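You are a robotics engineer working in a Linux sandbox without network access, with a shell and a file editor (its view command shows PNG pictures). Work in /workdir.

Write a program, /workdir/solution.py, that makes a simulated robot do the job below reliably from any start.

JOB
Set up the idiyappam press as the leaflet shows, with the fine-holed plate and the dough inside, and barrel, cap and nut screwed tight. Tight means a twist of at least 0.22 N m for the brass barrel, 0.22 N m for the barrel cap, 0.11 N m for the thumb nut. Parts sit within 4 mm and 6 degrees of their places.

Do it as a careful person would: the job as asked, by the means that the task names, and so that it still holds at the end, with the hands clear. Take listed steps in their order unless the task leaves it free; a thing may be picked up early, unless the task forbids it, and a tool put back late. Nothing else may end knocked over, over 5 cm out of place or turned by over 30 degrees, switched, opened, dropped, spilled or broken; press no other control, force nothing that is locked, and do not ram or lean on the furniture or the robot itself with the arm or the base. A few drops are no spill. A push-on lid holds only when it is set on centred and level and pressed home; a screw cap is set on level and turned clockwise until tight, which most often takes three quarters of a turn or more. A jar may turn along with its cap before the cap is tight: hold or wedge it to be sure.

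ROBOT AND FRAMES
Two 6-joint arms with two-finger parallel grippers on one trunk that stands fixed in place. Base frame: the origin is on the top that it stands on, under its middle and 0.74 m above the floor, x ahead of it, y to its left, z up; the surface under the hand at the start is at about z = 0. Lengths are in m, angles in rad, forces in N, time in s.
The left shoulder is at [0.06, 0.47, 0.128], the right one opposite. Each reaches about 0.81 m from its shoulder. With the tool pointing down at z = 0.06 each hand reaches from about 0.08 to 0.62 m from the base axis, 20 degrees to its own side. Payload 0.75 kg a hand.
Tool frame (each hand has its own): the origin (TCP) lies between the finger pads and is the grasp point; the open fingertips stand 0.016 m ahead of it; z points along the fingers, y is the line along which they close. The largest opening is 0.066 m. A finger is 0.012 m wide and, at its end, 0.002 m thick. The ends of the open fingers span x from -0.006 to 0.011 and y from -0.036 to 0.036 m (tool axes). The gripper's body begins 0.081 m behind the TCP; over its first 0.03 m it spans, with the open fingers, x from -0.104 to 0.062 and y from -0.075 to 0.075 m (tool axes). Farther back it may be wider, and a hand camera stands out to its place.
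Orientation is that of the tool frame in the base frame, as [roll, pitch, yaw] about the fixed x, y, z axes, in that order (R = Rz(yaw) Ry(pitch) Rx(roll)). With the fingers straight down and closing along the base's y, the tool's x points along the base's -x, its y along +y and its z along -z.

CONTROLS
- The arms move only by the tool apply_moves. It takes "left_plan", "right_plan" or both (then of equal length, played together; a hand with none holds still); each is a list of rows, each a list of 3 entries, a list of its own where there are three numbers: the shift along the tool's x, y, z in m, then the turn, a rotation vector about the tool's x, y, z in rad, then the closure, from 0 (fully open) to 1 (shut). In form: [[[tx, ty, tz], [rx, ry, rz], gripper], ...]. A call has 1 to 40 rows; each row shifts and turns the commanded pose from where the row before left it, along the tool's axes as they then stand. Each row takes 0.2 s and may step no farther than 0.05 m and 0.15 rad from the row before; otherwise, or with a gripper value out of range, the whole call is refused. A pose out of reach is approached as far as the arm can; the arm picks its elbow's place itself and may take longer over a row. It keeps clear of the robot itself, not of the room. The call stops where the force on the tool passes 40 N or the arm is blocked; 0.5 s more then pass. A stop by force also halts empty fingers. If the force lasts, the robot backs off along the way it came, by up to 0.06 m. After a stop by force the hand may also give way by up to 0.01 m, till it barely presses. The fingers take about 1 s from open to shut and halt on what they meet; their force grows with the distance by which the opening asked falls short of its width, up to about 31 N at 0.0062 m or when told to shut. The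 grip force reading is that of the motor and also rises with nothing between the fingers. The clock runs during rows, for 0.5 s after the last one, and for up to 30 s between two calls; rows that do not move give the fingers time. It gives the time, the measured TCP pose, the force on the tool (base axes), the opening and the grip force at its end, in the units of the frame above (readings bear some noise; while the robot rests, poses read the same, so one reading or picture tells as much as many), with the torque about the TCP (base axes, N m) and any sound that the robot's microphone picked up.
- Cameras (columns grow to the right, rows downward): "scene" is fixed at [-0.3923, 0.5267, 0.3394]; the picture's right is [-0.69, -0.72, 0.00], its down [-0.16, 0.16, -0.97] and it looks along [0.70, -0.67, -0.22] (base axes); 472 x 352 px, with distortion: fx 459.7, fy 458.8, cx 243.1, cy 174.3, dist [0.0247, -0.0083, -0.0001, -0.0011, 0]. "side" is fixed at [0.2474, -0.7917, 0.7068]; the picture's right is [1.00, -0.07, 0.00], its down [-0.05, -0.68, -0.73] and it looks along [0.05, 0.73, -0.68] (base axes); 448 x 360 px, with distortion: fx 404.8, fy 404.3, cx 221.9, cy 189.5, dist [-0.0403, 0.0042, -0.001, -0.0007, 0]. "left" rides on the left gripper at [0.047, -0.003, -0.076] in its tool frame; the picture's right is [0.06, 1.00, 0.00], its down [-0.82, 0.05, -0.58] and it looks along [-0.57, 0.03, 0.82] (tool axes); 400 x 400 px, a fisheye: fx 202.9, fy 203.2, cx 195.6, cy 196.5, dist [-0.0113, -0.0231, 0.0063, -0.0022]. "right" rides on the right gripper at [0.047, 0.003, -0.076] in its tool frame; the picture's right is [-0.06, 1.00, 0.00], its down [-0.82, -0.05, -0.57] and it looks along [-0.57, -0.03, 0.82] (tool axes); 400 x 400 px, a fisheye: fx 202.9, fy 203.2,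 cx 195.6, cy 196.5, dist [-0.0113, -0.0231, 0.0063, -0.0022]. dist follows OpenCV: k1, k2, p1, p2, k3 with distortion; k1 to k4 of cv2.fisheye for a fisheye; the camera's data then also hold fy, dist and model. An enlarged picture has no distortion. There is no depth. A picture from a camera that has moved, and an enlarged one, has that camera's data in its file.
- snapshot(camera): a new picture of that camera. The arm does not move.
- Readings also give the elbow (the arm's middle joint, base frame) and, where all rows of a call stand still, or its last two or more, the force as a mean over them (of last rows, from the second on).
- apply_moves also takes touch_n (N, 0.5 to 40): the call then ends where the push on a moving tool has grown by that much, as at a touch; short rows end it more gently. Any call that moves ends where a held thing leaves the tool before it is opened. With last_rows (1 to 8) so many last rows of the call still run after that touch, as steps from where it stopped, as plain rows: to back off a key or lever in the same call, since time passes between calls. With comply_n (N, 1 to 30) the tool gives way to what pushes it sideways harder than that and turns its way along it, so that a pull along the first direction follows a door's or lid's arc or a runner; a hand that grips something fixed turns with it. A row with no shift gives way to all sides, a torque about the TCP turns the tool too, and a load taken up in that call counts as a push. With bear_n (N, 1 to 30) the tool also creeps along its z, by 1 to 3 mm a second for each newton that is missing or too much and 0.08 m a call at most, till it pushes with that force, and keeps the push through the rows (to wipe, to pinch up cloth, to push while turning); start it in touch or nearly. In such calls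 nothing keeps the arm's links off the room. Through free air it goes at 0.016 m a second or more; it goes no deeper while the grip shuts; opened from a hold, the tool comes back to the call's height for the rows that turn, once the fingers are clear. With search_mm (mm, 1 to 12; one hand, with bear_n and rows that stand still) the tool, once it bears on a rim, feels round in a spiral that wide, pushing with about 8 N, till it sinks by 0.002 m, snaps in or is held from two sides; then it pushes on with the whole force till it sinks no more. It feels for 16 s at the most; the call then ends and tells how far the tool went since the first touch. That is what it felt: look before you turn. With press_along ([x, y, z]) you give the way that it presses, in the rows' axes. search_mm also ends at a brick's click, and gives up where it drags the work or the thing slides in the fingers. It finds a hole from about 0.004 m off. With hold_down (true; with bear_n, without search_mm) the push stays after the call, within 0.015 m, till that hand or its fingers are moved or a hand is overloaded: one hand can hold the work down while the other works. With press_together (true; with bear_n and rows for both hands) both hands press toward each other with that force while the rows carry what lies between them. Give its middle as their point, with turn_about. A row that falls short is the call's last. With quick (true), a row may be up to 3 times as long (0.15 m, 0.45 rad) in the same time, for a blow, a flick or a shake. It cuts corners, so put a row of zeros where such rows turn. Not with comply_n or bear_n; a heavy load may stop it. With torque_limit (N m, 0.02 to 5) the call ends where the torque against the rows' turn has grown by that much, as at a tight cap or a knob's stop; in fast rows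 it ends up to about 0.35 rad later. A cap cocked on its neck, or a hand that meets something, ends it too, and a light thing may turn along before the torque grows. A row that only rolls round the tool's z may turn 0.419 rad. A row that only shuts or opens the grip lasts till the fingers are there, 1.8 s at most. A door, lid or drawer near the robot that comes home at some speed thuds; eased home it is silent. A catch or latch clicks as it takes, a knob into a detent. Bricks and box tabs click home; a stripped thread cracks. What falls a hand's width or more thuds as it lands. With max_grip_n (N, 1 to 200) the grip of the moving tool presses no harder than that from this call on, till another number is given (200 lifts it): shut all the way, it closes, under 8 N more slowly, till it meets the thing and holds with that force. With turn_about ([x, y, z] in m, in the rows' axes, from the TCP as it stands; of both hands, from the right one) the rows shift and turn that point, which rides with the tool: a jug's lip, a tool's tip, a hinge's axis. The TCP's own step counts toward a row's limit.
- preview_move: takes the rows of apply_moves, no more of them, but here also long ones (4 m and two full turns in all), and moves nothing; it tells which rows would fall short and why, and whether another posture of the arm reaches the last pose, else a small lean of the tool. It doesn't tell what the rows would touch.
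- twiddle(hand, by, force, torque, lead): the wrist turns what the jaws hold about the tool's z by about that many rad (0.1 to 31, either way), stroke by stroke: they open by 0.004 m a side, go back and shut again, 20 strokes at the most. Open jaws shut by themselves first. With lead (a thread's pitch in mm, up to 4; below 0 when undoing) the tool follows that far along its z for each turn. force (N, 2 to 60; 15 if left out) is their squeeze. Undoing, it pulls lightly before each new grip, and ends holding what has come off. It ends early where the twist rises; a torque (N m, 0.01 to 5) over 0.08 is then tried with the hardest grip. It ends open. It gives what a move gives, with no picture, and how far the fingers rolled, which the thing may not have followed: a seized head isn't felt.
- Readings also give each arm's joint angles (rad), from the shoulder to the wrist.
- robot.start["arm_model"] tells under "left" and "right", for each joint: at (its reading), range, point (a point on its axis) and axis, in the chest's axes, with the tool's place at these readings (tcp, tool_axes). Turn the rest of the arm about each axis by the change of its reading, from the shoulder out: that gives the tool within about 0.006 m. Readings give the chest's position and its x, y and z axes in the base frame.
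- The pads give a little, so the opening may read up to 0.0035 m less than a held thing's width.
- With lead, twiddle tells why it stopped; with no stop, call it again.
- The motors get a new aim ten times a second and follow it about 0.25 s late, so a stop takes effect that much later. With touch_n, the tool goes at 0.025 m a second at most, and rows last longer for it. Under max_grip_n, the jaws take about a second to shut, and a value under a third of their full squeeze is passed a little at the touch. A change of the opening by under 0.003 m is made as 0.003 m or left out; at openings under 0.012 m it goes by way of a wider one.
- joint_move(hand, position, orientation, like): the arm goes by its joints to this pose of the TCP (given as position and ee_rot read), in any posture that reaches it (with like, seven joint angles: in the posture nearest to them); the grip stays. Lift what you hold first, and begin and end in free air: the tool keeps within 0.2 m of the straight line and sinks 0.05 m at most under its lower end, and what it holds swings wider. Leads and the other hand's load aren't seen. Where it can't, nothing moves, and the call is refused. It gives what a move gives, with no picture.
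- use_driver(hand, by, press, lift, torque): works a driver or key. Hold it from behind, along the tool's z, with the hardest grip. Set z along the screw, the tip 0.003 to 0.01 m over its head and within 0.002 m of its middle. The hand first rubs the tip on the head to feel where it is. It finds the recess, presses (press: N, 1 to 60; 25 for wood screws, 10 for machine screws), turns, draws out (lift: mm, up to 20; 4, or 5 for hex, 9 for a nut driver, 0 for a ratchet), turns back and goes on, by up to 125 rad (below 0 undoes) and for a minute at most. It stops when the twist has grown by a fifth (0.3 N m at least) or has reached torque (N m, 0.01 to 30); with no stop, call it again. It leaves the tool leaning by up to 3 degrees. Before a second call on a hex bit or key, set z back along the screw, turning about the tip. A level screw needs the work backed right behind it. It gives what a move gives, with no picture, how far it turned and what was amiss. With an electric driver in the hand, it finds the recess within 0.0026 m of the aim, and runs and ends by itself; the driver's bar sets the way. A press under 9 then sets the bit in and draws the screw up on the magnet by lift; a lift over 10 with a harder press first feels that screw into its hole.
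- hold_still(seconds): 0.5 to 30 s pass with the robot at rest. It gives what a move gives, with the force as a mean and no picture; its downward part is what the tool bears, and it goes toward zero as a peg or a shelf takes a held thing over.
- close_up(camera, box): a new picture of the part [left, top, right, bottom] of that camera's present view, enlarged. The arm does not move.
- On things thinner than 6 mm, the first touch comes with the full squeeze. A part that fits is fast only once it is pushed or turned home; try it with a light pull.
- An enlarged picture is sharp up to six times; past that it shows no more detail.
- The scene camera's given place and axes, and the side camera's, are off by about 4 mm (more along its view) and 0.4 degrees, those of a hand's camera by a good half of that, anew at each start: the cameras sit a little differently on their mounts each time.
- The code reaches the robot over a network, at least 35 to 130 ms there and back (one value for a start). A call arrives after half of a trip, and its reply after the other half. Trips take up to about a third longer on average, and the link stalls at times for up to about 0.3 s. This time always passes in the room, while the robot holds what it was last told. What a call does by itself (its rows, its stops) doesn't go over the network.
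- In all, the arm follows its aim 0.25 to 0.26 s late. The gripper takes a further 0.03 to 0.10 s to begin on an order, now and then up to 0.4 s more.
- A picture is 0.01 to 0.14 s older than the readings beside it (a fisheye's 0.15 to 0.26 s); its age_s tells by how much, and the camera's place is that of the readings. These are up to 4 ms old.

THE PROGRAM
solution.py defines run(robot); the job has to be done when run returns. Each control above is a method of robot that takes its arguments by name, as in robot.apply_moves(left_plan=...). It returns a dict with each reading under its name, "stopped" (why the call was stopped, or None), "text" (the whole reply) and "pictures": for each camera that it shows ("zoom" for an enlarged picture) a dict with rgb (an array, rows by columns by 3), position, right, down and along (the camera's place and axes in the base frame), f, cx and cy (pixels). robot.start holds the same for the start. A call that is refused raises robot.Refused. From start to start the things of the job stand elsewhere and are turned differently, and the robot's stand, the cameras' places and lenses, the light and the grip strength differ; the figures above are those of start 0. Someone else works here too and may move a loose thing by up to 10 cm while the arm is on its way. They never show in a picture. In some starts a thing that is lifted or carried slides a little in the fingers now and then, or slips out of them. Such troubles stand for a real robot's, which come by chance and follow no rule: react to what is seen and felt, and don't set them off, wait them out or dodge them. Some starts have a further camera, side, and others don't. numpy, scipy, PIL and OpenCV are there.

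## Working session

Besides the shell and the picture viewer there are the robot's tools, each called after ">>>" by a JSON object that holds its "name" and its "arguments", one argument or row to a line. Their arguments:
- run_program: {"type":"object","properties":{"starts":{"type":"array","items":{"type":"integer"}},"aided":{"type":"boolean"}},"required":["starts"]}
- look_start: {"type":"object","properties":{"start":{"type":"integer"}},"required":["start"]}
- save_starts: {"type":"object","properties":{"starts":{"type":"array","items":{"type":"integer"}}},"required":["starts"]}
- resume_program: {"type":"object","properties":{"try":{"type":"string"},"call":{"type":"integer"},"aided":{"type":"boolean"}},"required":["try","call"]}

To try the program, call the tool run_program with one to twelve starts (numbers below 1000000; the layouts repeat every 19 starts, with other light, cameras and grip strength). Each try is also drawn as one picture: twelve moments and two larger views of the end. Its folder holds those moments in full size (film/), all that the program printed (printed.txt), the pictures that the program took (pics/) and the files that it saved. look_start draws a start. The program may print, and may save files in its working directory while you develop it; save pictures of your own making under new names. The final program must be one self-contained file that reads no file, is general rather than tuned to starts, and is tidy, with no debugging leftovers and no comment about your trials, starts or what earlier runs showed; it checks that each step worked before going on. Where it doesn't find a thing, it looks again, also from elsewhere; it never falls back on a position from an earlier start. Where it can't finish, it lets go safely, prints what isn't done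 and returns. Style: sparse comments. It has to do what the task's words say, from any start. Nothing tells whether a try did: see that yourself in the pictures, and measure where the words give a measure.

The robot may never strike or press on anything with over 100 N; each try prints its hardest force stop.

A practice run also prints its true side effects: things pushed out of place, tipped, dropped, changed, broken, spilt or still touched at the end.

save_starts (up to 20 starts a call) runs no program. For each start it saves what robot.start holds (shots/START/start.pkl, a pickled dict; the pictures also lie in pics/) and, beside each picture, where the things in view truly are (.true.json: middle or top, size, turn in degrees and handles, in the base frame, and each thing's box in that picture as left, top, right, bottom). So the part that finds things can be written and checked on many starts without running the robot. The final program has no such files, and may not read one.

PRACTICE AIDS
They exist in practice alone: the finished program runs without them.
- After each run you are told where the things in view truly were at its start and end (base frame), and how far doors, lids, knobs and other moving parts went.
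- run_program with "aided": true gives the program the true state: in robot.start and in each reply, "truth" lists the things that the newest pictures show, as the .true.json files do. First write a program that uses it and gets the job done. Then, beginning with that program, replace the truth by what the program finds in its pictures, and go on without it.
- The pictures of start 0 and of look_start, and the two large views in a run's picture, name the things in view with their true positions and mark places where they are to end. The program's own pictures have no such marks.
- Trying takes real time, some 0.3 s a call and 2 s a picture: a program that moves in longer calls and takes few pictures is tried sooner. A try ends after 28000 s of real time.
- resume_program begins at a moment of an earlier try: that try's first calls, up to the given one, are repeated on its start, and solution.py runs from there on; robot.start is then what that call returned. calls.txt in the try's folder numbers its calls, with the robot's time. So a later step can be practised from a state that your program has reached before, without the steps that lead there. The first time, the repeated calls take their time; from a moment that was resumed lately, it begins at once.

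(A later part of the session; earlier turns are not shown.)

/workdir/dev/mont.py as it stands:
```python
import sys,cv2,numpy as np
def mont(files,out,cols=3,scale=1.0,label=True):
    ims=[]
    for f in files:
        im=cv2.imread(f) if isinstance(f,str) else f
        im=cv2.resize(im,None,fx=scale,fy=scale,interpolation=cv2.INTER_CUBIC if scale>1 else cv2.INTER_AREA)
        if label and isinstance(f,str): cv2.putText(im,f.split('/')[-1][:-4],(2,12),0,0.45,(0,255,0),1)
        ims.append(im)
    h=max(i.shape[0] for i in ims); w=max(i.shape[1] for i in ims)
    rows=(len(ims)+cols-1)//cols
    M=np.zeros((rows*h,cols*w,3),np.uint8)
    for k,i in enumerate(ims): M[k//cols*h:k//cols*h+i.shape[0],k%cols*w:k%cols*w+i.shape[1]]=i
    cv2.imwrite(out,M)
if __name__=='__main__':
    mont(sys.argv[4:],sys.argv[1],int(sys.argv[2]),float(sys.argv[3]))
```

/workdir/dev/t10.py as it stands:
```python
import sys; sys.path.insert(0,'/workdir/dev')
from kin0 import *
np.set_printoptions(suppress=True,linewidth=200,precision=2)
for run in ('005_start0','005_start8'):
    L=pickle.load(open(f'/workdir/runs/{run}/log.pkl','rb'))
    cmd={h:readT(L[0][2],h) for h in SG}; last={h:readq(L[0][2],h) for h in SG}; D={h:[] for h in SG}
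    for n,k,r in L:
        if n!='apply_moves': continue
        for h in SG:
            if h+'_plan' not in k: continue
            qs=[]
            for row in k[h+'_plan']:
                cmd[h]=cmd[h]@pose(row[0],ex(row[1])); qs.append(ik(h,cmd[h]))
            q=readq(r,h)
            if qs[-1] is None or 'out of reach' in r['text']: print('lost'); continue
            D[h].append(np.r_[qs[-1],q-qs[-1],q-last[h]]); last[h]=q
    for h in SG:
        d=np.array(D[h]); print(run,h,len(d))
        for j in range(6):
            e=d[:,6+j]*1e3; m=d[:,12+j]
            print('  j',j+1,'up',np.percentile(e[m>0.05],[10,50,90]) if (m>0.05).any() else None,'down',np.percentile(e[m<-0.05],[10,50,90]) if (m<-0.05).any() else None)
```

```bash
cd /workdir; cat src/c_things.py src/i_plan.py
```

```text
# ---------------------------------------------------------------- things

RING = Lathe([(62, 1), (80, 1), (80, 9, 0.5), (78, 11, 0.5), (62, 11)])
HEAD = Lathe([(19, 51), (36, 51), (36, 60), (27.5, 60, 0.2), (27.5, 71, 0.6), (26.5, 72, 0.6), (24.6, 72), (24.6, 68),
              (19, 68)])
LEGS = [rod(rot_z(a) @ upper, rot_z(a) @ lower, 4.9) for a in around(3) + np.pi / 2
        for upper, lower in (((37, 0, 53), (61, 0, 43.5)), ((68, 0, 32), (71, 0, 12)))]
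KNEE = np.array([65, 0, 38]) * MM
PLATE = Lathe([(0, 0), (22, 0), (23, 1), (23, 7), (22, 8), (0, 8)])
BARREL = Lathe([(29, 0), (31.5, 0), (31.5, 19), (29.5, 21), (24.5, 21, 0.5), (24.5, 79), (23.5, 80, 0.6),
                (22, 80, 0.6), (21, 79), (21, 16.6), (29, 16.6)])
DOUGH = Lathe([(0, 0), (16.1, 0), (19.35, 3), (19.35, 42), (16.1, 45), (0, 45)])
DISC = Lathe([(0, 0), (19.4, 0), (20.35, 0.9), (20.35, 8.65), (6, 11.8), (0, 11.8)])
STEM = [Lathe([(0, 11.8), (6, 11.8, 0), (6, 78), (0, 78)]), Block((-3.48, -3.48, 78), (3.48, 3.48, 91.9)),
        Lathe([(0, 91.9), (2.97, 91.9, 0), (2.97, 103.5, 0.5), (2, 105), (0, 105)])]
CAP = Lathe([(26, 0), (28.5, 0), (28.5, 15.5), (27, 17), (12, 17, 0.5), (12, 23), (11, 24), (6.6, 24), (6.6, 14),
             (26, 14)])
HANDLE = Block((-69.7, -11.9, 0.2), (69.7, 11.9, 15.8), hole=8.3)
NUT = Lathe([(0, 12), (3.2, 12, 0), (3.2, 0), (4.2, -1), (13, -1), (14.05, 0), (14.05, 12), (11, 16.1, 0.3), (0, 19)])
BOARD = Block((-117.5, -30, 0), (117.5, 30, 12))
SAUCER = Lathe([(0, 0), (30, 0, 0), (48, 9.5, 0.5), (47.5, 11), (30, 4.5, 0.3), (0, 4.5)])
SHEET = Block((-210, 0, 0), (210, 2, 326)), pose((0, -0.0965, 0), rot_x(-35.7 * DEG))
OPENING, FINGER_REACH, RING_RADIUS = 0.066, 0.016, 0.08
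FINGER_END = np.array([(-2 * MM, 0, FINGER_REACH), (9 * MM, 0, FINGER_REACH)])
SAUCER_FLOOR, PEG_TOP, PEGS = 4.5 * MM, 22 * MM, (0, -0.08, 0.08)
TILTS = np.r_[np.arange(-165, 181, 15), 40, 130, -140] * DEG  # the last three just allow a low part to be turned over


class Thing:
    """A thing on the table; patch is the part of it that has its colour, period its symmetry about its axis."""

    def __init__(self, name, colour, patch, others=(), period=0.0, grain=9):
        self.name, self.colour, self.period = name, colour, period
        self.patch, self.shape = Shape(*patch, grain=grain), Shape(*patch, *others, grain=grain)
        self.rests = [np.eye(4)]
        self.T, self.least_score, self.least_fit = None, 0.48, 0.55

    def resting(self, R):
        """The pose in which the thing, turned by R, touches the table."""
        return pose(-np.r_[(R @ self.shape.middle)[:2], (self.shape.points @ R[2]).min()], R)

    def centre(self, T=None):
        return apply(self.T if T is None else T, self.shape.middle)


class Part(Thing):
    """A thing that is handled; it ends `seat` above the table.

    It is gripped across `width` at `height` on its axis, with the fingertips down to `tips`, and put on with
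    the hand leaning by `slant` degrees at the most; the hand is clear of it `away` farther back. An arm lifts it
    up to `reach` from its shoulder, and it may swing by about `sway` between the pads.
    A thread is given as the height at which it starts, its pitch and the twist that makes it tight.
    """

    def __init__(self, name, colour, patch, others=(), *, seat, width, height, tips, slant=0, away=60, squeeze=200,
                 give=5, rim=0, reach=0.75, sway=0.1, thread=(0, 0, 0), period=0.0, leans=()):
        super().__init__(name, colour, patch, others, period)
        self.seat, self.width, self.height, self.tips = seat * MM, width * MM, height * MM, tips * MM
        self.slant, self.away, self.squeeze, self.give, self.rim = slant * DEG, away * MM, squeeze, give * MM, rim * MM
        self.rise, self.pitch, self.torque = thread[0] * MM, thread[1] * MM, thread[2]
        self.opening = min(OPENING, self.width + 22 * MM)
        self.length = self.shape.points[:, 2].max()
        self.reach, self.sway, self.tilts, self.host = reach, sway, TILTS, None
        self.rests += [self.resting(rot_y(angle * DEG)) for angle in leans]

    def grip(self, turn, tilt):
        """The tool's pose in the part's frame."""
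        height, depth = self.height, FINGER_REACH - (self.height - self.tips)
        if abs(tilt) > 40 * DEG:
            share = 0.56 if abs(tilt) < 125 * DEG else 0.79
            height, depth = min(height, share * self.length), min(depth + 2 * MM, 11 * MM)
        beside = 3 * MM if tilt or (self.slant and not self.torque) else 0
        return spin(turn) @ pose(height * UP, rot_y(np.pi + tilt)) @ pose((-beside, 0, -depth))

    def drop(self, G):
        """How far above its seat the part is let go: on its thread, or so that the fingers stay off a rim."""
        tips = apply(G, FINGER_END)[:, 2].min()
        return max(self.rim + 1.5 * MM - tips - self.seat, self.rise)

    def fills(self, width):
        return -self.give < width - self.width < 2.5 * MM


class Kit:
    """Everything on the table. The parts are listed in the order in which they go on, each lined up on its host."""

    def __init__(self):
        self.stand = Part("stand", "brass", [HEAD, *LEGS], [RING], seat=0, width=55, height=67.5, tips=62.5,
                          period=2 * np.pi / 3)
        self.leg = Part("stand's leg", "brass", LEGS[:2], seat=0, width=10, height=0, tips=0)
        self.plate = Part("fine-holed plate", "brass", [PLATE], seat=68, width=46, height=6, tips=3.5, slant=15,
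                          rim=72, leans=(90,))
        self.barrel = Part("barrel", "brass", [BARREL], seat=60, width=49, height=65, tips=55, slant=75, reach=0.62,
                           thread=(8, 3.2, 0.22), leans=(96.9, 180))
        self.dough = Part("dough", "white", [DOUGH], seat=76, width=38.7, height=36, tips=30, slant=30, squeeze=3,
                          give=12, rim=140, leans=(90,))
        self.plunger = Part("plunger", "brass", [DISC], STEM, seat=121, width=12, height=66, tips=58, slant=30,
                            period=np.pi / 2, leans=(100.5,))
        self.cap = Part("cap", "brass", [CAP], seat=128, width=57, height=11.5, tips=7, away=96,
                        thread=(8, 3.2, 0.22), leans=(90, 180))
        self.handle = Part("handle", "wood", [HANDLE], seat=199, width=24, height=9, tips=4, away=35, period=np.pi)
        self.nut = Part("nut", "brass", [NUT], seat=215, width=28.4, height=8, tips=4, slant=30, away=22,
                        sway=0.025, thread=(5.5, 1, 0.11), leans=(90, 180))
        self.handle.rests.append(self.handle.resting(rot_x(np.pi / 2)))
        self.handle_on_edge = Part("handle", "wood", [(HANDLE, self.handle.rests[1])], seat=0, width=16, height=20,
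                                   tips=16.5, period=np.pi)
        self.handle_on_edge.rests, self.handle_on_edge.opening = [self.handle_on_edge.resting(rot_x(0.82))], 0.03
        self.barrel.tilts = TILTS[abs(TILTS + 5 * DEG) < 136 * DEG]  # the fingers have to pass its collar
        self.plate.least_score = 0.68  # from above it is much like the plunger's disc
        self.dough.least_score, self.dough.least_fit = 0.4, 0.6  # its outline is much like the barrel's bore
        self.nut.least_fit = 0.46  # its side mirrors what is round it
        self.parts = [self.plate, self.barrel, self.dough, self.plunger, self.cap, self.handle, self.nut]
        for part, host in zip(self.parts, [self.stand] * 2 + [self.barrel] * 3 + [self.plunger, self.handle]):
            part.host = host
        self.leaflet = Thing("leaflet", "pale", [SHEET], grain=16)
        self.rest = Thing("plate rest", "warm", [BOARD], period=np.pi)
        self.saucer = Thing("saucer", "steel", [SAUCER])
        self.dish = Thing("dough on its saucer", "white", [rod((0, 0, 48), (0, 0, 49), 17)],
                          [SAUCER, (DOUGH, pose(SAUCER_FLOOR * UP))])
        self.spares = [Thing("spare plate", "brass", [PLATE]) for _ in range(2)]
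        self.things = [self.stand, *self.parts, self.leaflet, self.rest, self.saucer, *self.spares]

    def press(self, parts):
        """The stand with these parts on it, as one thing."""
        brass = [(solid, pose(part.seat * UP) @ T) for part in (self.stand, *parts) if part.colour == "brass"
                 for solid, T in part.patch.solids]
        return Thing("press", "brass", brass, [RING], self.stand.period)


# ---------------------------------------------------------------- choosing grips

APPROACH, LIFT = 0.06, 0.04
MIDDLE = np.array([0.28, 0, 0])


def strain(q):
    """A cost that grows as joints come near their limits."""
    margin = np.minimum(q - JOINT_LOW, JOINT_HIGH - q) / SLACK
    return float(np.exp(-margin / 1.5).sum())


def grips(part, T):
    """Grips on the part at T, with their tilts, that have the fingers closing about level and pointing down."""
    for turn in around(2) if part.period == np.pi else heading(T[2]) + around(24):
        ahead, beside, up = T[2, :3] @ rot_z(turn)
        for tilt in part.tilts:
            if abs(beside) < 0.3 and np.sin(tilt) * ahead + np.cos(tilt) * up > 0.48:
                yield tilt, part.grip(turn, tilt)


def holds(part, T, rooms, slack=0.5, away=APPROACH, above=LIFT, slant=np.pi):
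    """For each arm and tilt, the cost and the pose of the best grip on the part at T."""
    best = {}
    for room in rooms:
        arm, options = room.arm, []
        for tilt, G in grips(part, T):
            tool = T @ G
            q = arm.reach(tool, slack) if abs(tilt) < slant + 0.01 else None
            if q is not None:
                near = [arm.reach(S, slack) for S in (backed(tool, away), shifted(tool, above * UP))]
                if all(p is not None and np.abs(p - q).max() < 1 for p in near):
                    slope = np.arccos(-tool[2, 2].clip(-1, 1))
                    stretch = np.exp((norm(tool[:2, 3] - arm.shoulder[:2]) - part.reach) / 0.02)
                    cost = strain(q) + 0.3 * strain(near[1]) + slope + slope ** 2 + stretch + 5 * abs(tool[2, 1])
                    options.append((cost, tilt, G, q, near[0]))
        for cost, tilt, G, q, before in sorted(options, key=cheapest):
            if cost < best.get((arm, tilt), (np.inf,))[0]:
                clear = min(room.gap(q, part.opening), room.gap(before, part.opening))
                cost += 1.5 * np.exp(-clear / 0.006)
                if clear > 2.5 * MM and cost < best.get((arm, tilt), (np.inf,))[0]:
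                    best[arm, tilt] = cost, G
    return best


def free_places(part, rest, room, turns):
    """Poses on the table, well apart, at which the part has room in that way of resting."""
    low = KDTree(room.points[room.points[:, 2] < 0.1, :2])
    grid = np.mgrid[0.1:0.47:0.01, -0.34:0.35:0.01].reshape(2, -1).T
    for T in [spin(turn) @ rest for turn in turns]:
        footprint = np.unique((apply(T, part.shape.points)[:, :2] / 0.012).round(), axis=0) * 0.012
        space = low.query(grid[:, None] + footprint, distance_upper_bound=0.04)[0].min(1).clip(0, 0.04)
        spots = []
        for i in np.argsort(0.15 * np.abs(grid[:, 1]) - space):
            if space[i] > 0.015 and all(norm(grid[i] - s) > 0.04 + 0.25 * len(turns) ** 0.5 * abs(s[1]) for s in spots):
                spots.append(grid[i])
                yield shifted(T, np.r_[grid[i], 0])


def next_hop(part, goals, rooms, away):
    """The arm and grip for taking the part now and where to put it down (None: it can go straight on), or None.

    goals holds a cost for each arm and tilt with which the part can be put on.
    """
    here = holds(part, part.T, rooms, away=away, above=min(away, LIFT))
    onward = {key: (cost, None) for key, cost in goals.items()}
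    stops = []
    for rests in ([], part.rests[:1], part.rests[1:2]):
        for rest in rests:
            turns = around(6) if rest[2, 2] < 0.99 else around(12)[:6] if part.period == np.pi else [0]
            stops += [(T, holds(part, T, rooms, 1.2)) for T in free_places(part, rest, rooms[0], turns)]
        for _, (T, there) in itertools.product(range(3), stops):
            rest_cost = min((there[key][0] + onward[key][0] for key in there if key in onward), default=np.inf)
            for key, (cost, G) in there.items():
                total = cost + rest_cost + 2 + norm(T[:2, 3] - part.T[:2, 3])
                if total < onward.get(key, (np.inf,))[0]:
                    onward[key] = total, (T, G)
        ways = [(here[key][0] + onward[key][0], i, key) for i, key in enumerate(here) if key in onward]
        if ways:
            key = min(ways)[2]
            return key[0], here[key][1], onward[key][1]
    return None


def rakes(part, rooms):
    """Ways to draw the part toward the table's middle under the fingertips, best first: arm, tool pose and shift."""
    centre, options = part.centre(), []
    top = np.r_[centre[:2], apply(part.T, part.shape.points)[:, 2].max()]
    for way in around(144):
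        shifts = [-0.08 * rot_z(way + veer)[:, 0] for veer in (0, -0.5, 0.5)]
        shifts = [shift for shift in shifts if norm(centre + shift - MIDDLE) < norm(centre - MIDDLE) - 0.03 and all(
            rooms[0].load_gap(part.shape, T) > 3 * MM for T in line(part.T, shifted(part.T, shift), 0.02))]
        for shift, room, slope, roll in itertools.product(shifts[:1], rooms, np.arange(45, 58, 3) * DEG,
                                                          (-105 * DEG, 105 * DEG)):
            R = rot_z(way) @ rot_y(np.pi - slope) @ rot_z(roll)
            tool = pose(top - R @ (3.5 * MM, -np.sign(roll) * 2 * MM, FINGER_REACH), R)
            tools = [shifted(tool, d) for d in (-0.1 * shift, shift / 2, shift, shift + LIFT * UP)]
            qs = [room.arm.reach(T, 0.3) for T in tools]
            if all(q is not None for q in qs) and np.ptp(qs, axis=0).max() < 1:
                if min(room.hand_gap(T, 0) for T in tools) > 3 * MM:
                    options.append((-room.gap(qs[0], 0), room.arm, tool, shift))
    return [option[1:] for option in sorted(options, key=cheapest)]


def leg_holds(room, T, turn, shift):
    """Costs and grips for taking the stand at T by the knee of the leg with that heading, and shifting it."""
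    for slope, roll in itertools.product(np.arange(0, 76, 15) * DEG, around(2)):
        G = spin(turn) @ pose(KNEE, rot_y(np.pi + slope) @ rot_z(roll)) @ pose(-0.006 * UP)
        qs = [room.arm.reach(S, 0.5) for S in (backed(T @ G, APPROACH), T @ G, shifted(T @ G, shift))]
        if all(q is not None for q in qs) and np.ptp(qs, axis=0).max() < 1:
            clear = min(room.gap(q, 0.032) for q in qs[:2])
            if clear > 3 * MM:
                yield max(map(strain, qs)) + 3 * np.exp(-clear / 0.01), G


def side_hold(room, part, point, slopes):
    """The best heading and grip for a hold from the side, below a hand that turns the nut, or None.

    point is the TCP's place in the part's frame, with the part's x turned to that heading.
    """
    arm, options = room.arm, []
    turner = pose(np.r_[part.T[:2, 3], 0.228], DOWN)
    room.points = np.concatenate([room.points, *(apply(turner @ spin(a), BODY_POINTS) for a in around(12))])
    for way, slope, roll in itertools.product(around(36), slopes, around(2)):
        G = pose(point, rot_y(np.pi / 2 + slope) @ rot_z(roll))
        qs = [arm.reach(backed(pose(part.T[:3, 3], rot_z(way)) @ G, away), 0.5) for away in (0, APPROACH)]
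        if all(q is not None for q in qs) and np.ptp(qs, axis=0).max() < 1:
            clear = min(room.gap(q, 0.04) for q in qs)
            if clear > 3 * MM:
                options.append((max(map(strain, qs)) + 3 * np.exp(-clear / 0.01) + abs(slope), way, G))
    return min(options, key=cheapest)[1:] if options else None
```

```bash
cd /workdir; for s in 31 39 36 41; do echo "== $s"; ls runs/093_start$s | tr '\n' ' ' | cut -c1-400; echo; done; cat dev/off.py; cat /tmp/t10.py
```

```text
== 31
calls.txt ck_0.pkl ck_101.pkl ck_114.pkl ck_170.pkl ck_222.pkl ck_274.pkl ck_326.pkl ck_378.pkl ck_430.pkl ck_61.pkl ck_71.pkl film film.png log.pkl log.txt pics printed.txt solution.py v0059.jpg v0061.jpg v0064.jpg v0066.jpg v0068.jpg v0099.jpg v0101.jpg v0104.jpg v0106.jpg v0108.jpg v0111.jpg v0165.jpg v0167.jpg v0217.jpg v0219.jpg v0269.jpg v0271.jpg v0321.jpg v0323.jpg v0373.jpg v0375.jpg v042

== 39
calls.txt ck_0.pkl ck_127.pkl ck_175.pkl ck_223.pkl ck_271.pkl ck_319.pkl ck_367.pkl ck_415.pkl ck_61.pkl ck_74.pkl film film.png log.pkl log.txt pics printed.txt solution.py v0059.jpg v0061.jpg v0064.jpg v0066.jpg v0068.jpg v0071.jpg v0125.jpg v0173.jpg v0221.jpg v0269.jpg v0317.jpg v0365.jpg v0413.jpg 

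== 36
calls.txt ck_0.pkl ck_128.pkl ck_61.pkl ck_79.pkl film film.png log.pkl log.txt pics printed.txt solution.py v0059.jpg v0061.jpg v0064.jpg v0066.jpg v0068.jpg v0073.jpg v0075.jpg v0076.jpg 

== 41
calls.txt ck_0.pkl ck_1011.pkl ck_1014.pkl ck_1066.pkl ck_1069.pkl ck_1121.pkl ck_1124.pkl ck_1176.pkl ck_1179.pkl ck_1231.pkl ck_1234.pkl ck_126.pkl ck_128.pkl ck_155.pkl ck_171.pkl ck_204.pkl ck_239.pkl ck_309.pkl ck_322.pkl ck_357.pkl ck_432.pkl ck_446.pkl ck_505.pkl ck_577.pkl ck_61.pkl ck_651.pkl ck_716.pkl ck_731.pkl ck_763.pkl ck_823.pkl ck_841.pkl ck_899.pkl ck_904.pkl ck_93.pkl ck_956.pkl

import sys,glob,pickle,json,time; sys.path.insert(0,'/workdir/dev')
for _f in sorted(glob.glob('/workdir/src/*.py')): exec(compile(open(_f).read(),_f,'exec'))
from mont import mont
np.set_printoptions(suppress=True,linewidth=200,precision=2)
SURVEYS=['010_start19']+sorted(f.split('/')[-1] for f in glob.glob('/workdir/runs/011_*'))
def pic(run,p): return dict(p,rgb=cv2.imread(f'/workdir/runs/{run}/pics/'+p['file'])[:,:,::-1].copy())
class Fake:
    def __init__(s,run):
        s.log=pickle.load(open(f'/workdir/runs/{run}/log.pkl','rb')); s.start=dict(s.log[0][2]); s.start['pictures']={c:pic(run,p) for c,p in s.start['pictures'].items()}
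def survey(run):
    rb=Fake(run); A={h:Arm(rb,h) for h in('left','right')}; rec,truth=pickle.load(open(f'/workdir/runs/{run}/rec.pkl','rb')); V={}
    for h,kind,q,w,p in rec:
        a=A[h]; a.q=q; a.width=w; V.setdefault(kind,[]).append(View(pic(run,list(p.values())[0]),a))
    return rb,A,V,truth
def true_pose(t):
    T=pose(t['centre'],rot_z(t['yaw']*DEG)@rot_y((t.get('tilt') or 0)*DEG)); return T@pose((0,0,-t['size'][2]/2))
def draw(v,items,k=2,mask=True):
    im=v.rgb[:,:,::-1].copy()
    if mask:
        e=cv2.morphologyEx(v.free.astype(np.uint8),cv2.MORPH_GRADIENT,np.ones((2,2),np.uint8))>0; im[e]=(0,200,0)
    im=cv2.resize(im,None,fx=k,fy=k,interpolation=cv2.INTER_CUBIC)
    for shape,T in items:
        X=v.visible_edges(shape,T,[])[0]
        for u in v.project(apply(T,X)):
            u=np.round((u+0.5)*k-0.5).astype(int); im[u[1],u[0]]=(255,0,255); im[u[1],u[0]+1]=(255,255,0)
    return im
class Dummy:
    def __init__(s,start): s.start=start
def load(run,ck,want=lambda n,kind:True):
    """views of a dev run, by call number"""
    s=pickle.load(open('/workdir/runs/'+ck,'rb')); log=pickle.load(open(f'/workdir/runs/{run}/log.pkl','rb')); A={}
    for d in s['arms']:
        a=Arm.__new__(Arm); a.__dict__.update(d); a.load=None; A[d['side']]=a
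    V={}
    for n,k,r in log:
        for h,a in A.items():
            if h+'_position' in r: a.read(r)
        if n in('close_up','snapshot') and want(r['call'],n): V[r['call']]=View(pic(run,list(r['pictures'].values())[0]),A[k['camera']])
    K=Kit()
    for t,T in zip(K.things,s['T']): t.T=T
    return V,K,A,log
NM={'stand':'press stand','plate rest':'plate rest','barrel':'brass barrel','cap':'barrel cap','plunger':'brass plunger','nut':'thumb nut','handle':'cross handle','dough':'dough roll','fine-holed plate':'fine-holed plate','leaflet':'leaflet','saucer':'steel saucer'}
def layout(s):
    T={}
    for f in glob.glob(f'/workdir/shots/{s}/pics/*.true.json'):
        for t in json.load(open(f))['things']: T[t['name']]=t
    if s==10: T=pickle.load(open('/workdir/runs/011_start29/rec.pkl','rb'))[1]
    J=Job(Dummy(pickle.load(open(f'/workdir/shots/{s}/start.pkl','rb')))); K=J.kit
    for t in K.things:
        if t.name in NM: t.T=true_pose(T[NM[t.name]])
    for t,n in zip(K.spares,('slotted plate','star plate')): t.T=true_pose(T[n])
    for a in J.arms: a.q=a.reach(pose((0.3,-0.5*a.sign,0.25),DOWN)); a.tool=a.tool_at(a.q)
    return J
def note(*a): pass
def topview(J,extra=(),k=600):
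    im=np.full((int(0.85*k),int(1.2*k),3),255,np.uint8); px=lambda p:(int((0.6-p[1])*k),int((0.75-p[0])*k))
    for t in J.known():
        for p in apply(t.T,t.shape.points): cv2.circle(im,px(p),1,(0,140,200) if t.colour=='brass' else (90,90,90),-1)
    for a in J.arms:
        cv2.circle(im,px(a.shoulder),5,(0,0,0),-1); cv2.circle(im,px(a.shoulder),int(0.5*k),(200,200,200),1)
    for p,c in extra: cv2.circle(im,px(p),3,c,-1)
    return im
def job_at(ck):
    s=pickle.load(open('/workdir/runs/'+ck,'rb')); J=Job(Dummy(pickle.load(open('/workdir/shots/0/start.pkl','rb')))); K=J.kit
    for t,T in zip(K.things,s['T']): t.T=T
    J.fitted=[K.things[i] for i in s['fitted']]
    for a,d in zip(J.arms,s['arms']): a.__dict__.update(d); a.load=None if d['load'] is None else K.things[d['load']]
    return J
def job_at(ck):
    s=pickle.load(open('/workdir/runs/'+ck,'rb')); J=Job(Dummy(pickle.load(open('/workdir/shots/0/start.pkl','rb')))); K=J.kit
    for t,T in zip(K.things,s['T']): t.T=T
    for k,v in s['lists'].items(): setattr(J,k,[K.things[i] for i in v])
    for a,d in zip(J.arms,s['arms']): a.__dict__.update(d); a.load=None if d['load'] is None else K.things[d['load']]
    return J
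exec(open('/workdir/dev/off.py').read())
run='086_start206'; ck=89; n0=79
V,K,A,log=load(run,f'{run}/ck_{ck}.pkl',lambda c,k:k=='close_up' and n0<c<=ck); V=list(V.values())
J=job_at(f'{run}/ck_{ck}.pkl'); K=J.kit; h=K.plate
spot=np.array([*h.T[:2,3],0.008]); print(spot)
S=Strays(V,h.colour,J.known(h)); P=S.poses(h,spot); H=J.hiders(h)
P+=[T for middle in (spot, *map(h.centre, P[:1])) for T in lying_at(h, middle)]
t=time.time()
fits=sorted((Fit(V,h.shape,T,ANYHOW,H,WIDE[1:]) for T in P),key=merit)
for f in fits[-8:]: print(f.quality.round(2),(h.centre(f.T)*1e3).round(),lean(f.T)/DEG)
fits=sorted((best_fit(V,h.shape,f.T,ANYHOW,H) for f in fits[-4:]),key=merit)
f=fits[-1]; print(f.quality.round(2),(h.centre(f.T)*1e3).round(),lean(f.T)/DEG,time.time()-t)
for v in V: g=best_fit([v],h.shape,f.T,NEAR_BY,H); print(g.quality,gap(g.T,f.T)[:3]*1e3)
ims=[draw(v,[(h.shape,f.T)],1) for v in V]
mont(ims,'/tmp/m.png',4,0.7)
h.T=f.T
for a in J.arms: a.q=a.reach(pose((0.3,-0.5*a.sign,0.25),DOWN)); a.tool=a.tool_at(a.q)
rooms=J.rooms(h); T=shifted(J.seat(h),0.003*UP)
goals = holds(h, T, rooms, 0.3, h.away, J.headroom(T) + 0.006, h.slant)
print([(a.side,round(t/DEG),round(c,1)) for (a,t),(c,G) in holds(h,h.T,rooms).items()])
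hop = next_hop(h, {key: cost for key, (cost, _) in goals.items()}, rooms, APPROACH); print(hop and (hop[0].side,hop[1],hop[2]))
```

```bash
cd /workdir; sed -n 293,325p src/j_job.py; cat dev/o_dev.py; cat dev/o_drop.py; cat dev/o_t.py
```

```text
            if hop is None:
                if not self.make_way(part):
                    self.draw_out(part, rooms)
                continue
            arm, G, stop = hop
            self.pick(arm, part, G)
            if stop is None:
                return arm
            self.put_down(arm, *stop)
        raise Trouble(f"no good grip was found on the {part.name}")

    def look_at_press(self, arm, host=None):
        """Corrects the poses of the press and of the part on it that is to take the next one."""
        stand = self.kit.stand
        firm = [part for part in self.tight if part is not self.kit.nut]
        press = self.kit.press(firm)
        press.T = pose(stand.T[:3, 3] * [1, 1, 0], rot_z(heading(stand.T[:, 0])))
        self.move_press(press.T)
        if not self.look_at(arm, press, UPRIGHT, [stand, *firm]):
            raise Trouble("the stand is not where it was")
        self.move_press(press.T)
        if host in self.fitted:
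            host.T = stand.T @ pose(host.seat * UP, rot_z(heading(host.T[:3, 0] @ stand.T[:3, :3])))
            self.look_at(arm, host, AT_SEAT)

    def hover(self, arm, part):
        """The best turn of the part on its seat, and a tool pose beside the press from which to see both."""
        room, seat, options = self.room(arm), self.seat(part), []
        turns, sides = (around(2), (-2, 2)) if part is self.kit.handle else (around(24), (-1, 1))
        mouth = 0.025 * circle(1, 0.3) + np.r_[seat[:2, 3], self.top()]
        for (rank, (ahead, beside, back)), side in itertools.product(enumerate(LOOKS), sides):
            ways = []
            for turn in turns:
import pickle, os, time, traceback, glob
np.set_printoptions(suppress=True,linewidth=200,precision=2)
NM={'stand':'press stand','plate rest':'plate rest','barrel':'brass barrel','cap':'barrel cap','plunger':'brass plunger','nut':'thumb nut','handle':'cross handle','dough':'dough roll','fine-holed plate':'fine-holed plate','leaflet':'leaflet','saucer':'steel saucer'}
RESUME=None; RB=None; LOGF=None; DEPTH=[0]; JOB=None
class Log:
    def __init__(s,robot,n=0): s.r=robot; s.n=n; s.log=[]; s.start=robot.start; s.Refused=robot.Refused; s.truth={}; s.t=0; s._add('start',{},robot.start)
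    def _add(s,n,k,r):
        d={a:b for a,b in r.items() if a!='pictures'}; d['pictures']={}; d['call']=s.n; s.t=r.get('time_s',s.t)
        for t in r.get('truth') or []: s.truth[t['name']]=t
        for c,p in r.get('pictures',{}).items():
            f=sorted((x for x in os.listdir('pics') if x.endswith('_'+c+'.png')),key=lambda x:int(x.split('_')[0]))
            d['pictures'][c]=dict({a:b for a,b in p.items() if a!='rgb'},file=f[-1] if f else None); p['file']=f[-1] if f else None
        s.log.append((n,k,d))
        if r.get('stopped') or 'out of reach' in r.get('text','') or any(w in r.get('text','').lower() for w in('sound','heard')): say('!!',extra(r))
    def __getattr__(s,n):
        if n.startswith('__'): raise AttributeError(n)
        def f(**k):
            s.n+=1
            try: r=getattr(s.r,n)(**k)
            except s.Refused as e: say('REFUSED',n,e); raise
            s._add(n,k,r); return r
        return f
    def save(s): pickle.dump(s.log,open('log.pkl','wb'))
def say(*a):
    if LOGF: print(f'{RB.n:4d} {RB.t:4.0f} '+' '*DEPTH[0],*a,file=LOGF,flush=True)
def state(J):
    K=J.kit; ix=lambda t:K.things.index(t) if t in K.things else None
    return dict(T=[t.T for t in K.things],n=RB.n,calibrated=J.calibrated,lists={k:[ix(t) for t in getattr(J,k)] for k in('fitted','to_do','tight')},
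        arms=[dict({k:v for k,v in a.__dict__.items() if k not in('robot','load','reply','mate')},load=ix(a.load),reply={k:v for k,v in a.reply.items() if k!='pictures'}) for a in J.arms])
def ckpt(J,name):
    pickle.dump(state(J),open(f'ck_{RB.n}.pkl','wb')); say(f'== {name}: ck_{RB.n}')
def restore(cls,robot,path):
    s=pickle.load(open(path,'rb')); robot.n=s['n']; robot.start=dict(robot.start,**{k:v for a in s['arms'] for k,v in a['reply'].items() if k not in robot.start}); robot.start['pictures']={a['side']:a['lens'] for a in s['arms']}
    J=cls(robot); K=J.kit
    for t,T in zip(K.things,s['T']): t.T=T
    for k,v in s['lists'].items(): setattr(J,k,[K.things[i] for i in v])
    J.calibrated=s['calibrated']
    for a,d in zip(J.arms,s['arms']): a.__dict__.update(d); a.load=None if d['load'] is None else K.things[d['load']]
    return J
def errs(J,only=None):
    out=[]
    for t in J.kit.things:
        if only and t not in only: continue
        if t.T is None: out.append(t.name[:7]+' NONE'); continue
        if t.name in NM and NM[t.name] in RB.truth:
            W=RB.truth[NM[t.name]]; out.append(f'{t.name[:7]} {((t.centre()-W["centre"])*1e3).round().astype(int)}')
        else: out.append(f'{t.name[:7]} {(t.centre()*1e3).round().astype(int)}')
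    return ' '.join(out)
def overlay(v,items,name=None,k=1):
    im=cv2.resize(v.rgb[:,:,::-1].copy(),None,fx=k,fy=k,interpolation=cv2.INTER_CUBIC)
    for i,(shape,T) in enumerate(items):
        X=v.visible_edges(shape,T,[h for j,h in enumerate(items) if j!=i])[0]
        for u in v.project(apply(T,X)) if len(X) else []:
            u=np.round((u+0.5)*k-0.5).astype(int); im[u[1],u[0]]=(255,0,255); im[u[1],u[0]+1]=(255,255,0)
    if name: cv2.imwrite(name,im)
    return im
def rd(arm):
    r=arm.reply; s=arm.side; return f"F{np.array(r[s+'_ft_force'])} M{np.array(r[s+'_moment'])} w{arm.width*1e3:.1f} g{r[s+'_grip_force']} stop={r['stopped']}"
def tr(name):
    t=RB.truth.get(NM.get(name,name)); return '' if t is None else f"true {t['centre']} yaw {t['yaw']} tilt {t['tilt']}"
def extra(r):
    return ' | '.join(l for l in r['text'].split('\n') if not l.startswith(('left_','right_','chest','time_s')))[:400]
SC=np.array([1e3,1e3,1e3,57.3,57.3,57.3])
def brief(x):
    if isinstance(x,Arm): return x.side
    if isinstance(x,Thing): return x.name[:7]
    if isinstance(x,np.ndarray) and x.shape==(4,4): return f'{(x[:3,3]*1e3).round().astype(int)}L{lean(x)/DEG:.0f}'.replace('  ',' ')
    if isinstance(x,(float,np.floating)): return f'{x:.4f}'
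    if isinstance(x,(tuple,list)): return '('+','.join(map(brief,x[:4]))+')'
    if isinstance(x,(dict,Room,View)): return '.'
    return str(x)
_best_fit=best_fit
def best_fit(views,shape,guess,*a,**k):
    f=_best_fit(views,shape,guess,*a,**k); t=next((t for t in JOB.kit.things if t.shape is shape),JOB.kit.dough if len(shape.solids)==1 else JOB.kit.stand); W=RB.truth.get(NM.get(t.name))
    say(f'fit {t.name[:7]} q{f.quality:.2f} d',(gap(f.T,guess)*SC).round(1),'at',(f.T[:3,3]*1e3).round(1),f'L{lean(f.T)/DEG:.1f}','' if W is None else f'err {((t.centre(f.T)-W["centre"])*1e3).round(1)}')
    overlay(views[0],[(shape,f.T)],f'v{RB.n:04d}.jpg'); return f
def traced(owner,name,after=None,before=None):
    g=getattr(owner,name) if owner else globals()[name]
    def f(*a,**k):
        shown=a[1:] if owner and owner is not Arm else a
        if before: before(*a)
        say(name,*[brief(x) for x in shown]); DEPTH[0]+=1; t=time.process_time()
        try: r=g(*a,**k)
        except Trouble as e: say('x',e); raise
        finally: DEPTH[0]-=1
        t=time.process_time()-t
        if r is not None or after: say('->',name,'' if r is None else brief(r),after(*a) if after else '')
        return r
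    if owner: setattr(owner,name,f)
    else: globals()[name]=f
for _n in('lay_handle_flat','draw_out','put_down','set_aside','free_hands','pick','put_on','is_seated','turn_handle','look_round','screw','screw_against','place_stand','make_way','slide_stand','calibrate','find_press','find_on_press'):
    traced(Job,_n)
traced(Job,'recover',before=lambda J,p:ckpt(J,'recover'))
traced(Job,'take_stock',lambda J,p:errs(J))
traced(Job,'search',lambda J,v,t:errs(J,[t])+' '+brief(t.T)+' '+tr(t.name))
traced(Job,'set_nut_on'); traced(Job,'line_up_handle',lambda J:f'sunk {J.sunk()*1e3:.1f} '+tr('plunger')); traced(Job,'handle_height',lambda J,a:f'nut {a.load.T[2,3]*1e3:.1f}')
_vfs=Job.view_from_sides
def vfs(J,thing,spot):
    n=RB.n; V=_vfs(J,thing,spot); say('spot',spot,'views',len(V)); ckpt(J,f'viewed from {n}'); return V
Job.view_from_sides=vfs
traced(Job,'mount',lambda J,p:tr(p.name),lambda J,p:ckpt(J,'mount '+p.name))
traced(Job,'tighten',lambda J,p:tr(p.name),lambda J,p:ckpt(J,'tighten '+p.name))
traced(Job,'close_on',lambda J,a,p:f'w{a.width*1e3:.1f}')
traced(Job,'stroke',lambda J,a,p,*_:tr(p.name)+f' z{a.tool[2,3]*1e3:.1f}')
traced(Job,'lower',lambda J,a,T,*_:f'left {(gap(a.load.T,T)*SC).round(1)}')
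traced(None,'hole_count')
traced(Job,'insert',before=lambda J,a,p,T:say('entry',(gap(p.T,T)*SC).round(1)))
_trace=Arm.trace
def _tr(a,poses,**k):
    if len(poses)==len(SPIRAL) and a.load and k.get('rest')==1 and norm(poses[0][:3,3]-poses[-1][:3,3])<0.001:
        z=a.tool[2,3]; _trace(a,poses,**k); say(f'wiggle {(z-poses[-1][2,3])*1e3:.1f}>{(a.tool[2,3]-poses[-1][2,3])*1e3:.1f} at {a.load.T[2,3]*1e3:.0f}')
    else: _trace(a,poses,**k)
Arm.trace=_tr
_next_hop=next_hop
def next_hop(part,*a,**k):
    r=_next_hop(part,*a,**k)
    if r is None: say('hop none'); return r
    arm,G,stop=r; say('hop',part.name[:7],arm.side,'tilt',round(np.arccos(np.clip(-G[2,2],-1,1))/DEG),None if stop is None else brief(stop[0])); return r
def go(J):
    J.work(); print('left to do:',[p.name for p in J.to_do],f'calls {RB.n} t {RB.t:.0f} cpu {time.process_time():.0f}')
def run(robot):
    global RB,LOGF,JOB
    RB=Log(robot); LOGF=open('log.txt','w')
    try:
        JOB=restore(Job,RB,RESUME) if RESUME else Job(RB)
        go(JOB)
    except Exception: print(traceback.format_exc()[-1200:])
    finally: RB.save()
def reread(J,n):
    RB.n=n
    for a in J.arms: a.read(RB.start); a.aim=None; a.closure=float(np.clip(1-a.width/OPENING,0,1))
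def yaws(tag,*names):
    RB.snapshot(camera='scene'); print(tag,' '.join(f"{n} {RB.truth[NM[n]]['yaw']:.0f} z{RB.truth[NM[n]]['centre'][2]}" for n in names))
# practice only: opens the fingers during a carry, to rehearse the recovery
DUE={}; SHARE=0.75
_follow=Arm.follow
def follow(a,path,rest=0,free=True):
    p=a.load
    if p is not None and p.name in DUE and p in JOB.kit.parts and free and a.aim is not None:
        P=[a.tool[:3,3]]+[a.tool_at(q)[:3,3] for q in path]; s=np.cumsum(norm(np.diff(P,axis=0),axis=1))
        if s[-1]>DUE[p.name]:
            cut=int(np.argmax(s>DUE.pop(p.name))); aims=[a.aim]+[a.chain(q+a.pull(q))[2] for q in path[:cut+3]]
            aims=[aims[0]]+[S for A,B in zip(aims,aims[1:]) for S in line(A,B,0.048)]
            rows=a.plan([inverse(A)@B for A,B in zip(aims,aims[1:])]+[np.eye(4)]*3)[a.side+'_plan']
            a.closure=float(np.clip(1-(a.width+0.012)/OPENING,0,1))
            for r in rows[max(len(rows)-6,0):]: r[2]=a.closure
            for i in range(0,len(rows),40): a.read(a.robot.apply_moves(**{a.side+'_plan':rows[i:i+40]}))
            a.aim=None; a.load=a.load; a.robot.hold_still(seconds=1.0); a.robot.snapshot(camera='scene')
            d=norm((a.tool[:3,3]-JOB.kit.stand.T[:3,3])[:2]); say(f'DROP {p.name} r{d*1e3:.0f} z{a.tool[2,3]*1e3:.0f}',tr(p.name))
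            raise Trouble(f'practice drop of the {p.name}')
        DUE[p.name]-=s[-1]
    _follow(a,path,rest,free)
Arm.follow=follow
def go(J):
    rnd=np.random.default_rng(int(RB.start['pictures']['left']['rgb'].sum()))
    DUE.update({p.name:rnd.uniform(0.05,0.42) for p in J.kit.parts if rnd.random()<SHARE})
    last=max([i for i,p in enumerate(J.kit.parts) if p.name in DUE],default=6); J.to_do=J.to_do[:last+1]
    J.work(); print('left to do:',[p.name for p in J.to_do],'last',J.kit.parts[last].name,'unused',list(DUE),f'calls {RB.n} t {RB.t:.0f}')
def go(J):
    if J.kit.plate in J.fitted: reread(J,183); J.to_do=J.to_do[:1]; J.mount(J.to_do[0]); print('ok')
    else: reread(J,149); J.to_do=J.to_do[:1]; J.recover(J.to_do[0]); J.work(); print(J.to_do)
def run(robot,_run=run):
    global RESUME
    RESUME='/workdir/runs/090_start24/ck_183.pkl' if robot.start['time_s']>355 else '/workdir/runs/090_start29/ck_149.pkl'; _run(robot)
```

```bash
cd /workdir; for s in 31 39; do echo "== $s"; grep -n -A22 "DROP" runs/093_start$s/log.txt | cut -c1-260 | head -48; done; echo == 36;  grep -n -A14 "DROP" runs/093_start36/log.txt | cut -c1-260 | tail -22
```

```text
== 31
57: 114  219    DROP fine-holed plate r172 z165 true [0.325, 0.106, 0.021] yaw -75.0 tilt 18
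58- 114  219    x practice drop of the fine-holed plate
59- 114  219   x practice drop of the fine-holed plate
60- 114  219  == recover: ck_114
61- 114  219  recover fine-ho
62- 114  219   free_hands
63- 121  226   take_stock fine-ho
64- 138  263    find_press (.,.,.,.)
65- 138  263    -> find_press True 
66- 162  343    find_press (.,.,.,.)
67- 162  343    -> find_press True 
68- 162  343    search (.,.,.,.) fine-ho
69- 162  343    -> search False fine-ho NONE None true [0.325, 0.106, 0.021] yaw -75.0 tilt 18
70- 165  363    fit spare p q0.73 d [ 0.4  0.3  0.1  0.1 -0.   0.1] at [334.3  59.4  22.1] L0.2 
71- 165  363    hole_count . [334 59 22]L0
72- 165  363    -> hole_count 0 
73- 167  365    fit spare p q0.74 d [ 0.4  0.2  0.2  0.  -0.   0. ] at [321.4 218.7  22.2] L0.0 
74- 167  365    hole_count . [321 219 22]L0
75- 167  365    -> hole_count 0 
76- 167  365   -> take_stock  stand [ 1 -1  1] fine-ho NONE barrel [-1  1  0] dough [0 1 0] plunger [2 2 0] cap [1 1 0] handle [2 1 0] nut [ 3  2 -1] leaflet [ 2  0 -1] plate r [ 0  1 -5] saucer [ 0  1 -1] spare p [334  59  26] spare p [321 219  26]
77- 167  365   find_on_press fine-ho
78- 169  372    look_round right fine-ho ([0 0 0]L0,[0 0 8]L0,[ 0 0 16]L0,[5 0 3]L13) 0.0800
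79- 170  372     hole_count . [ 261 -105  75]L2
== 39
29:  74  141    DROP fine-holed plate r171 z162 true [0.384, 0.315, 0.021] yaw -101.0 tilt 21
30-  74  141    x practice drop of the fine-holed plate
31-  74  141   x practice drop of the fine-holed plate
32-  74  141  == recover: ck_74
33-  74  141  recover fine-ho
34-  74  141   free_hands
35-  81  148   take_stock fine-ho
36-  98  184    find_press (.,.,.,.)
37-  98  184    -> find_press True 
38- 122  261    find_press (.,.,.,.)
39- 122  261    -> find_press True 
40- 122  261    search (.,.,.,.) fine-ho
41- 122  261    -> search False fine-ho NONE None true [0.384, 0.315, 0.021] yaw -101.0 tilt 21
42- 122  261    search (.,.,.,.) spare p
43- 122  261    -> search False spare p NONE None 
44- 125  278    fit spare p q0.71 d [ 0.4  0.6 -0.7  0.   0.   0. ] at [415.1 428.1  21.3] L0.0 
45- 125  278    hole_count . [415 428 21]L0
46- 125  278    -> hole_count 0 
47- 125  278   -> take_stock  stand [3 2 1] fine-ho NONE barrel [1 1 0] dough [2 2 0] plunger [ 2  1 -1] cap [6 1 0] handle [7 0 0] nut [ 6  3 -1] leaflet [ 6  5 -1] plate r [ 2  1 -5] saucer [ 2  2 -1] spare p [415 428  25] spare p NONE
48- 125  278   find_on_press fine-ho
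49- 126  282    look_round left fine-ho ([0 0 0]L0,[0 0 8]L0,[ 0 0 16]L0,[5 0 3]L13) 0.0800
50- 127  282     hole_count . [237 110 70]L1
51- 127  282     -> hole_count 2 
== 36
30:  79  148    DROP fine-holed plate r19 z110 true [0.372, 0.113, 0.015] yaw -136.0 tilt 0
31-  79  148    x practice drop of the fine-holed plate
32-  79  148   x practice drop of the fine-holed plate
33-  79  148  == recover: ck_79
34-  79  148  recover fine-ho
35-  79  148   free_hands
36-  86  154   take_stock fine-ho
37- 103  189    find_press (.,.,.,.)
38- 103  189    -> find_press True 
39- 127  268    find_press (.,.,.,.)
40- 127  268    -> find_press True 
41- 127  268    search (.,.,.,.) fine-ho
42- 128  283     spot [0.38 0.11 0.01] views 0
43- 128  283     == viewed from 127: ck_128
44- 128  283     fit fine-ho q0.00 d [0. 0. 0. 0. 0. 0.] at [377.  118.5  23. ] L90.0 err [3. 2. 8.]
```

```bash
cd /workdir; cat src/d_view.py | head -120
```

```text
# ---------------------------------------------------------------- pictures

# Convex pieces of the finger on the +y side, y counted from its pad.
FINGER = [np.array(piece) * MM for piece in (
    [(8.5, 0, 16), (-1.3, 0, 16), (8.5, 2, 16), (-1.3, 2, 16), (19.5, 6, -37), (19.5, 25, -37), (-27, 7, -55)],
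    [(22, 7, -40), (26, 7, -50), (26, 32, -50), (24, 32, -60), (24, 7, -60), (20, 32, -37), (-27, 7, -55),
     (-13, 6, -71), (10, 32, -71)])]
FINGERTIP = np.array([(-10.6, 2.46, -10), (-1.29, -0.15, 15.62), (8.52, -0.06, 15.87), (8.37, 1.53, 16.29),
                      (13.7, 12.9, -10)])
FINE = (3, 2, 1.4, 1, 0.8)
WIDE = (12, 8, 5, *FINE)


def finger_pieces(width):
    return [(piece + [0, width / 2, 0]) * [1, side, 1] for piece in FINGER for side in (-1, 1)]


def paint(picture, pieces, value):
    """Fills the convex hull of each set of pixels."""
    for uv in pieces:
        cv2.fillConvexPoly(picture, cv2.convexHull(np.clip(uv * 8, -3e5, 3e5).astype(np.int32)), value, shift=3)
    return picture


def without_cast(rgb):
    """The picture with its greyish parts made grey."""
    greyish = rgb[(rgb.max(2) > 0.2) & (rgb.min(2) > 0.7 * rgb.max(2))]
    if greyish.size < 0.1 * rgb.size:
        return rgb
    grey = np.median(greyish, 0)
    return rgb * grey.mean() / grey


class View:
    """A hand camera's picture, with the arm's joint angles and opening at that time."""

    def __init__(self, picture, arm):
        self.rgb, self.arm, self.q, self.width = picture["rgb"], arm, arm.q, arm.width
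        self.size = np.array(self.rgb.shape[1::-1])
        self.focal = np.array([picture["f"], picture.get("fy", picture["f"])])
        self.middle = np.array([picture["cx"], picture["cy"]])
        self.fisheye = np.array(picture["dist"]) if picture.get("model") == "fisheye" else None
        rgb = picture["rgb"].astype(np.float32) / 255
        self.lab = cv2.GaussianBlur(cv2.cvtColor(rgb, cv2.COLOR_RGB2Lab), (0, 0), 0.7)
        self.gx, self.gy = cv2.Scharr(self.lab, -1, 1, 0) / 32, cv2.Scharr(self.lab, -1, 0, 1) / 32
        self.place()
        hue, saturation, value = cv2.split(cv2.cvtColor(without_cast(rgb), cv2.COLOR_RGB2HSV))
        brass = (saturation > 0.42) & (value > 0.1) & (hue > 30) & (hue < 65)
        wood = (saturation > 0.28) & (value > 0.12) & (hue > 5) & (hue <= 30)
        light = self.lab[..., 0]
        table = np.percentile(light[self.free], 40) if self.free.any() else 0
        nearby = cv2.medianBlur(light.astype(np.uint8), min(int(self.focal[0] / 4) * 2 + 1, 255))
        self.colours = {"brass": brass, "wood": wood, "warm": brass | wood,
                        "pale": (light > table + 14) & (saturation < 0.3),
                        "steel": (light > np.maximum(nearby + 4, table + 9)) & (saturation < 0.3),
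                        "white": (light > np.maximum(nearby + 17, table + 24)) & (saturation < 0.3)}

    def place(self):
        """Sets the camera's pose and the mask of usable pixels from the arm's present calibration."""
        self.tool = self.arm.tool_at(self.q)
        self.T = self.tool @ self.arm.mount
        self.eye = self.T[:3, 3]
        fingers = [self.project(apply(self.tool, corners)) for corners in finger_pieces(self.width)]
        free = paint(np.ones(self.rgb.shape[:2], np.uint8), fingers, 0)
        free = cv2.erode(free, np.ones((3, 3), np.uint8), iterations=int(2 + self.focal[0] / 100))
        self.free = free > 0
        if self.fisheye is not None:
            rows, columns = np.indices(free.shape)
            self.free &= (np.hypot(columns - self.middle[0], rows - self.middle[1]) < 205) & (rows < 340)

    def project(self, P):
        P = (P - self.eye) @ self.T[:3, :3]
        if self.fisheye is None:
            return P[:, :2] / np.maximum(P[:, 2:], MM) * self.focal + self.middle
        r = np.hypot(P[:, 0], P[:, 1]) + 1e-12
        angle = np.minimum(np.arctan2(r, P[:, 2]), 1.5)
        bent = angle * np.polyval(np.r_[self.fisheye[::-1], 1], angle ** 2)
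        return P[:, :2] * (bent / r)[:, None] * self.focal + self.middle

    def rays(self, uv):
        xy = (uv - self.middle) / self.focal
        if self.fisheye is not None:
            xy = cv2.fisheye.undistortPoints(xy[None], np.eye(3), self.fisheye)[0]
        return unit(np.c_[xy, np.ones(len(xy))]) @ self.T[:3, :3].T

    def at_height(self, uv, z):
        rays = self.rays(np.reshape(uv, (-1, 2)))
        return self.eye + rays * (z - self.eye[2]) / np.minimum(rays[:, 2:], -1e-3)

    def sample(self, mask, uv):
        inside = ((uv > 3) & (uv < self.size - 4)).all(1)
        u, v = np.where(inside[:, None], uv, 0).round().astype(int).T
        return inside * mask[v, u]

    def edges_near(self, P, tangents, reach):
        """For each point, the offsets and strengths of the picture's edges that run along its tangent."""
        uv = self.project(P)
        along = unit(self.project(P + tangents * 1e-4) - uv)
        across = along[:, ::-1] * [1, -1]
        d = np.arange(-reach, reach + 0.1, 0.5)
        gx = gy = 0
        for k in (-1.2, 0, 1.2):
            where = (uv[:, None] + d[:, None] * across[:, None] + k * along[:, None]).astype(np.float32)
            gx = gx + cv2.remap(self.gx, where, None, cv2.INTER_CUBIC) / 3
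            gy = gy + cv2.remap(self.gy, where, None, cv2.INTER_CUBIC) / 3
        slope, stray = (norm(gx * e[:, 0, None, None] + gy * e[:, 1, None, None], axis=2) for e in (across, along))
        a, b, c = slope[:, :-2], slope[:, 1:-1], slope[:, 2:]
        peak = np.where((b > a) & (b >= c) & (b > 2 * stray[:, 1:-1]), b, 0)
        offset = d[1:-1] + 0.25 * (a - c) / np.minimum(a - 2 * b + c, -1e-6)
        best = np.argsort(-peak, 1)[:, :4]
        peak = np.take_along_axis(peak, best, 1)
        return uv, across, np.take_along_axis(offset, best, 1), peak ** 2 / (peak ** 2 + 4)

    def visible_edges(self, shape, T, hiders):
        step = 5 * norm(apply(T, shape.middle) - self.eye) / self.focal[0]
        X, tangents, normals, weights = shape.edges(apply(inverse(T), self.eye), step)
        P = apply(T, X + 0.15 * MM * normals)
        seen = self.sample(self.free, self.project(P))
```

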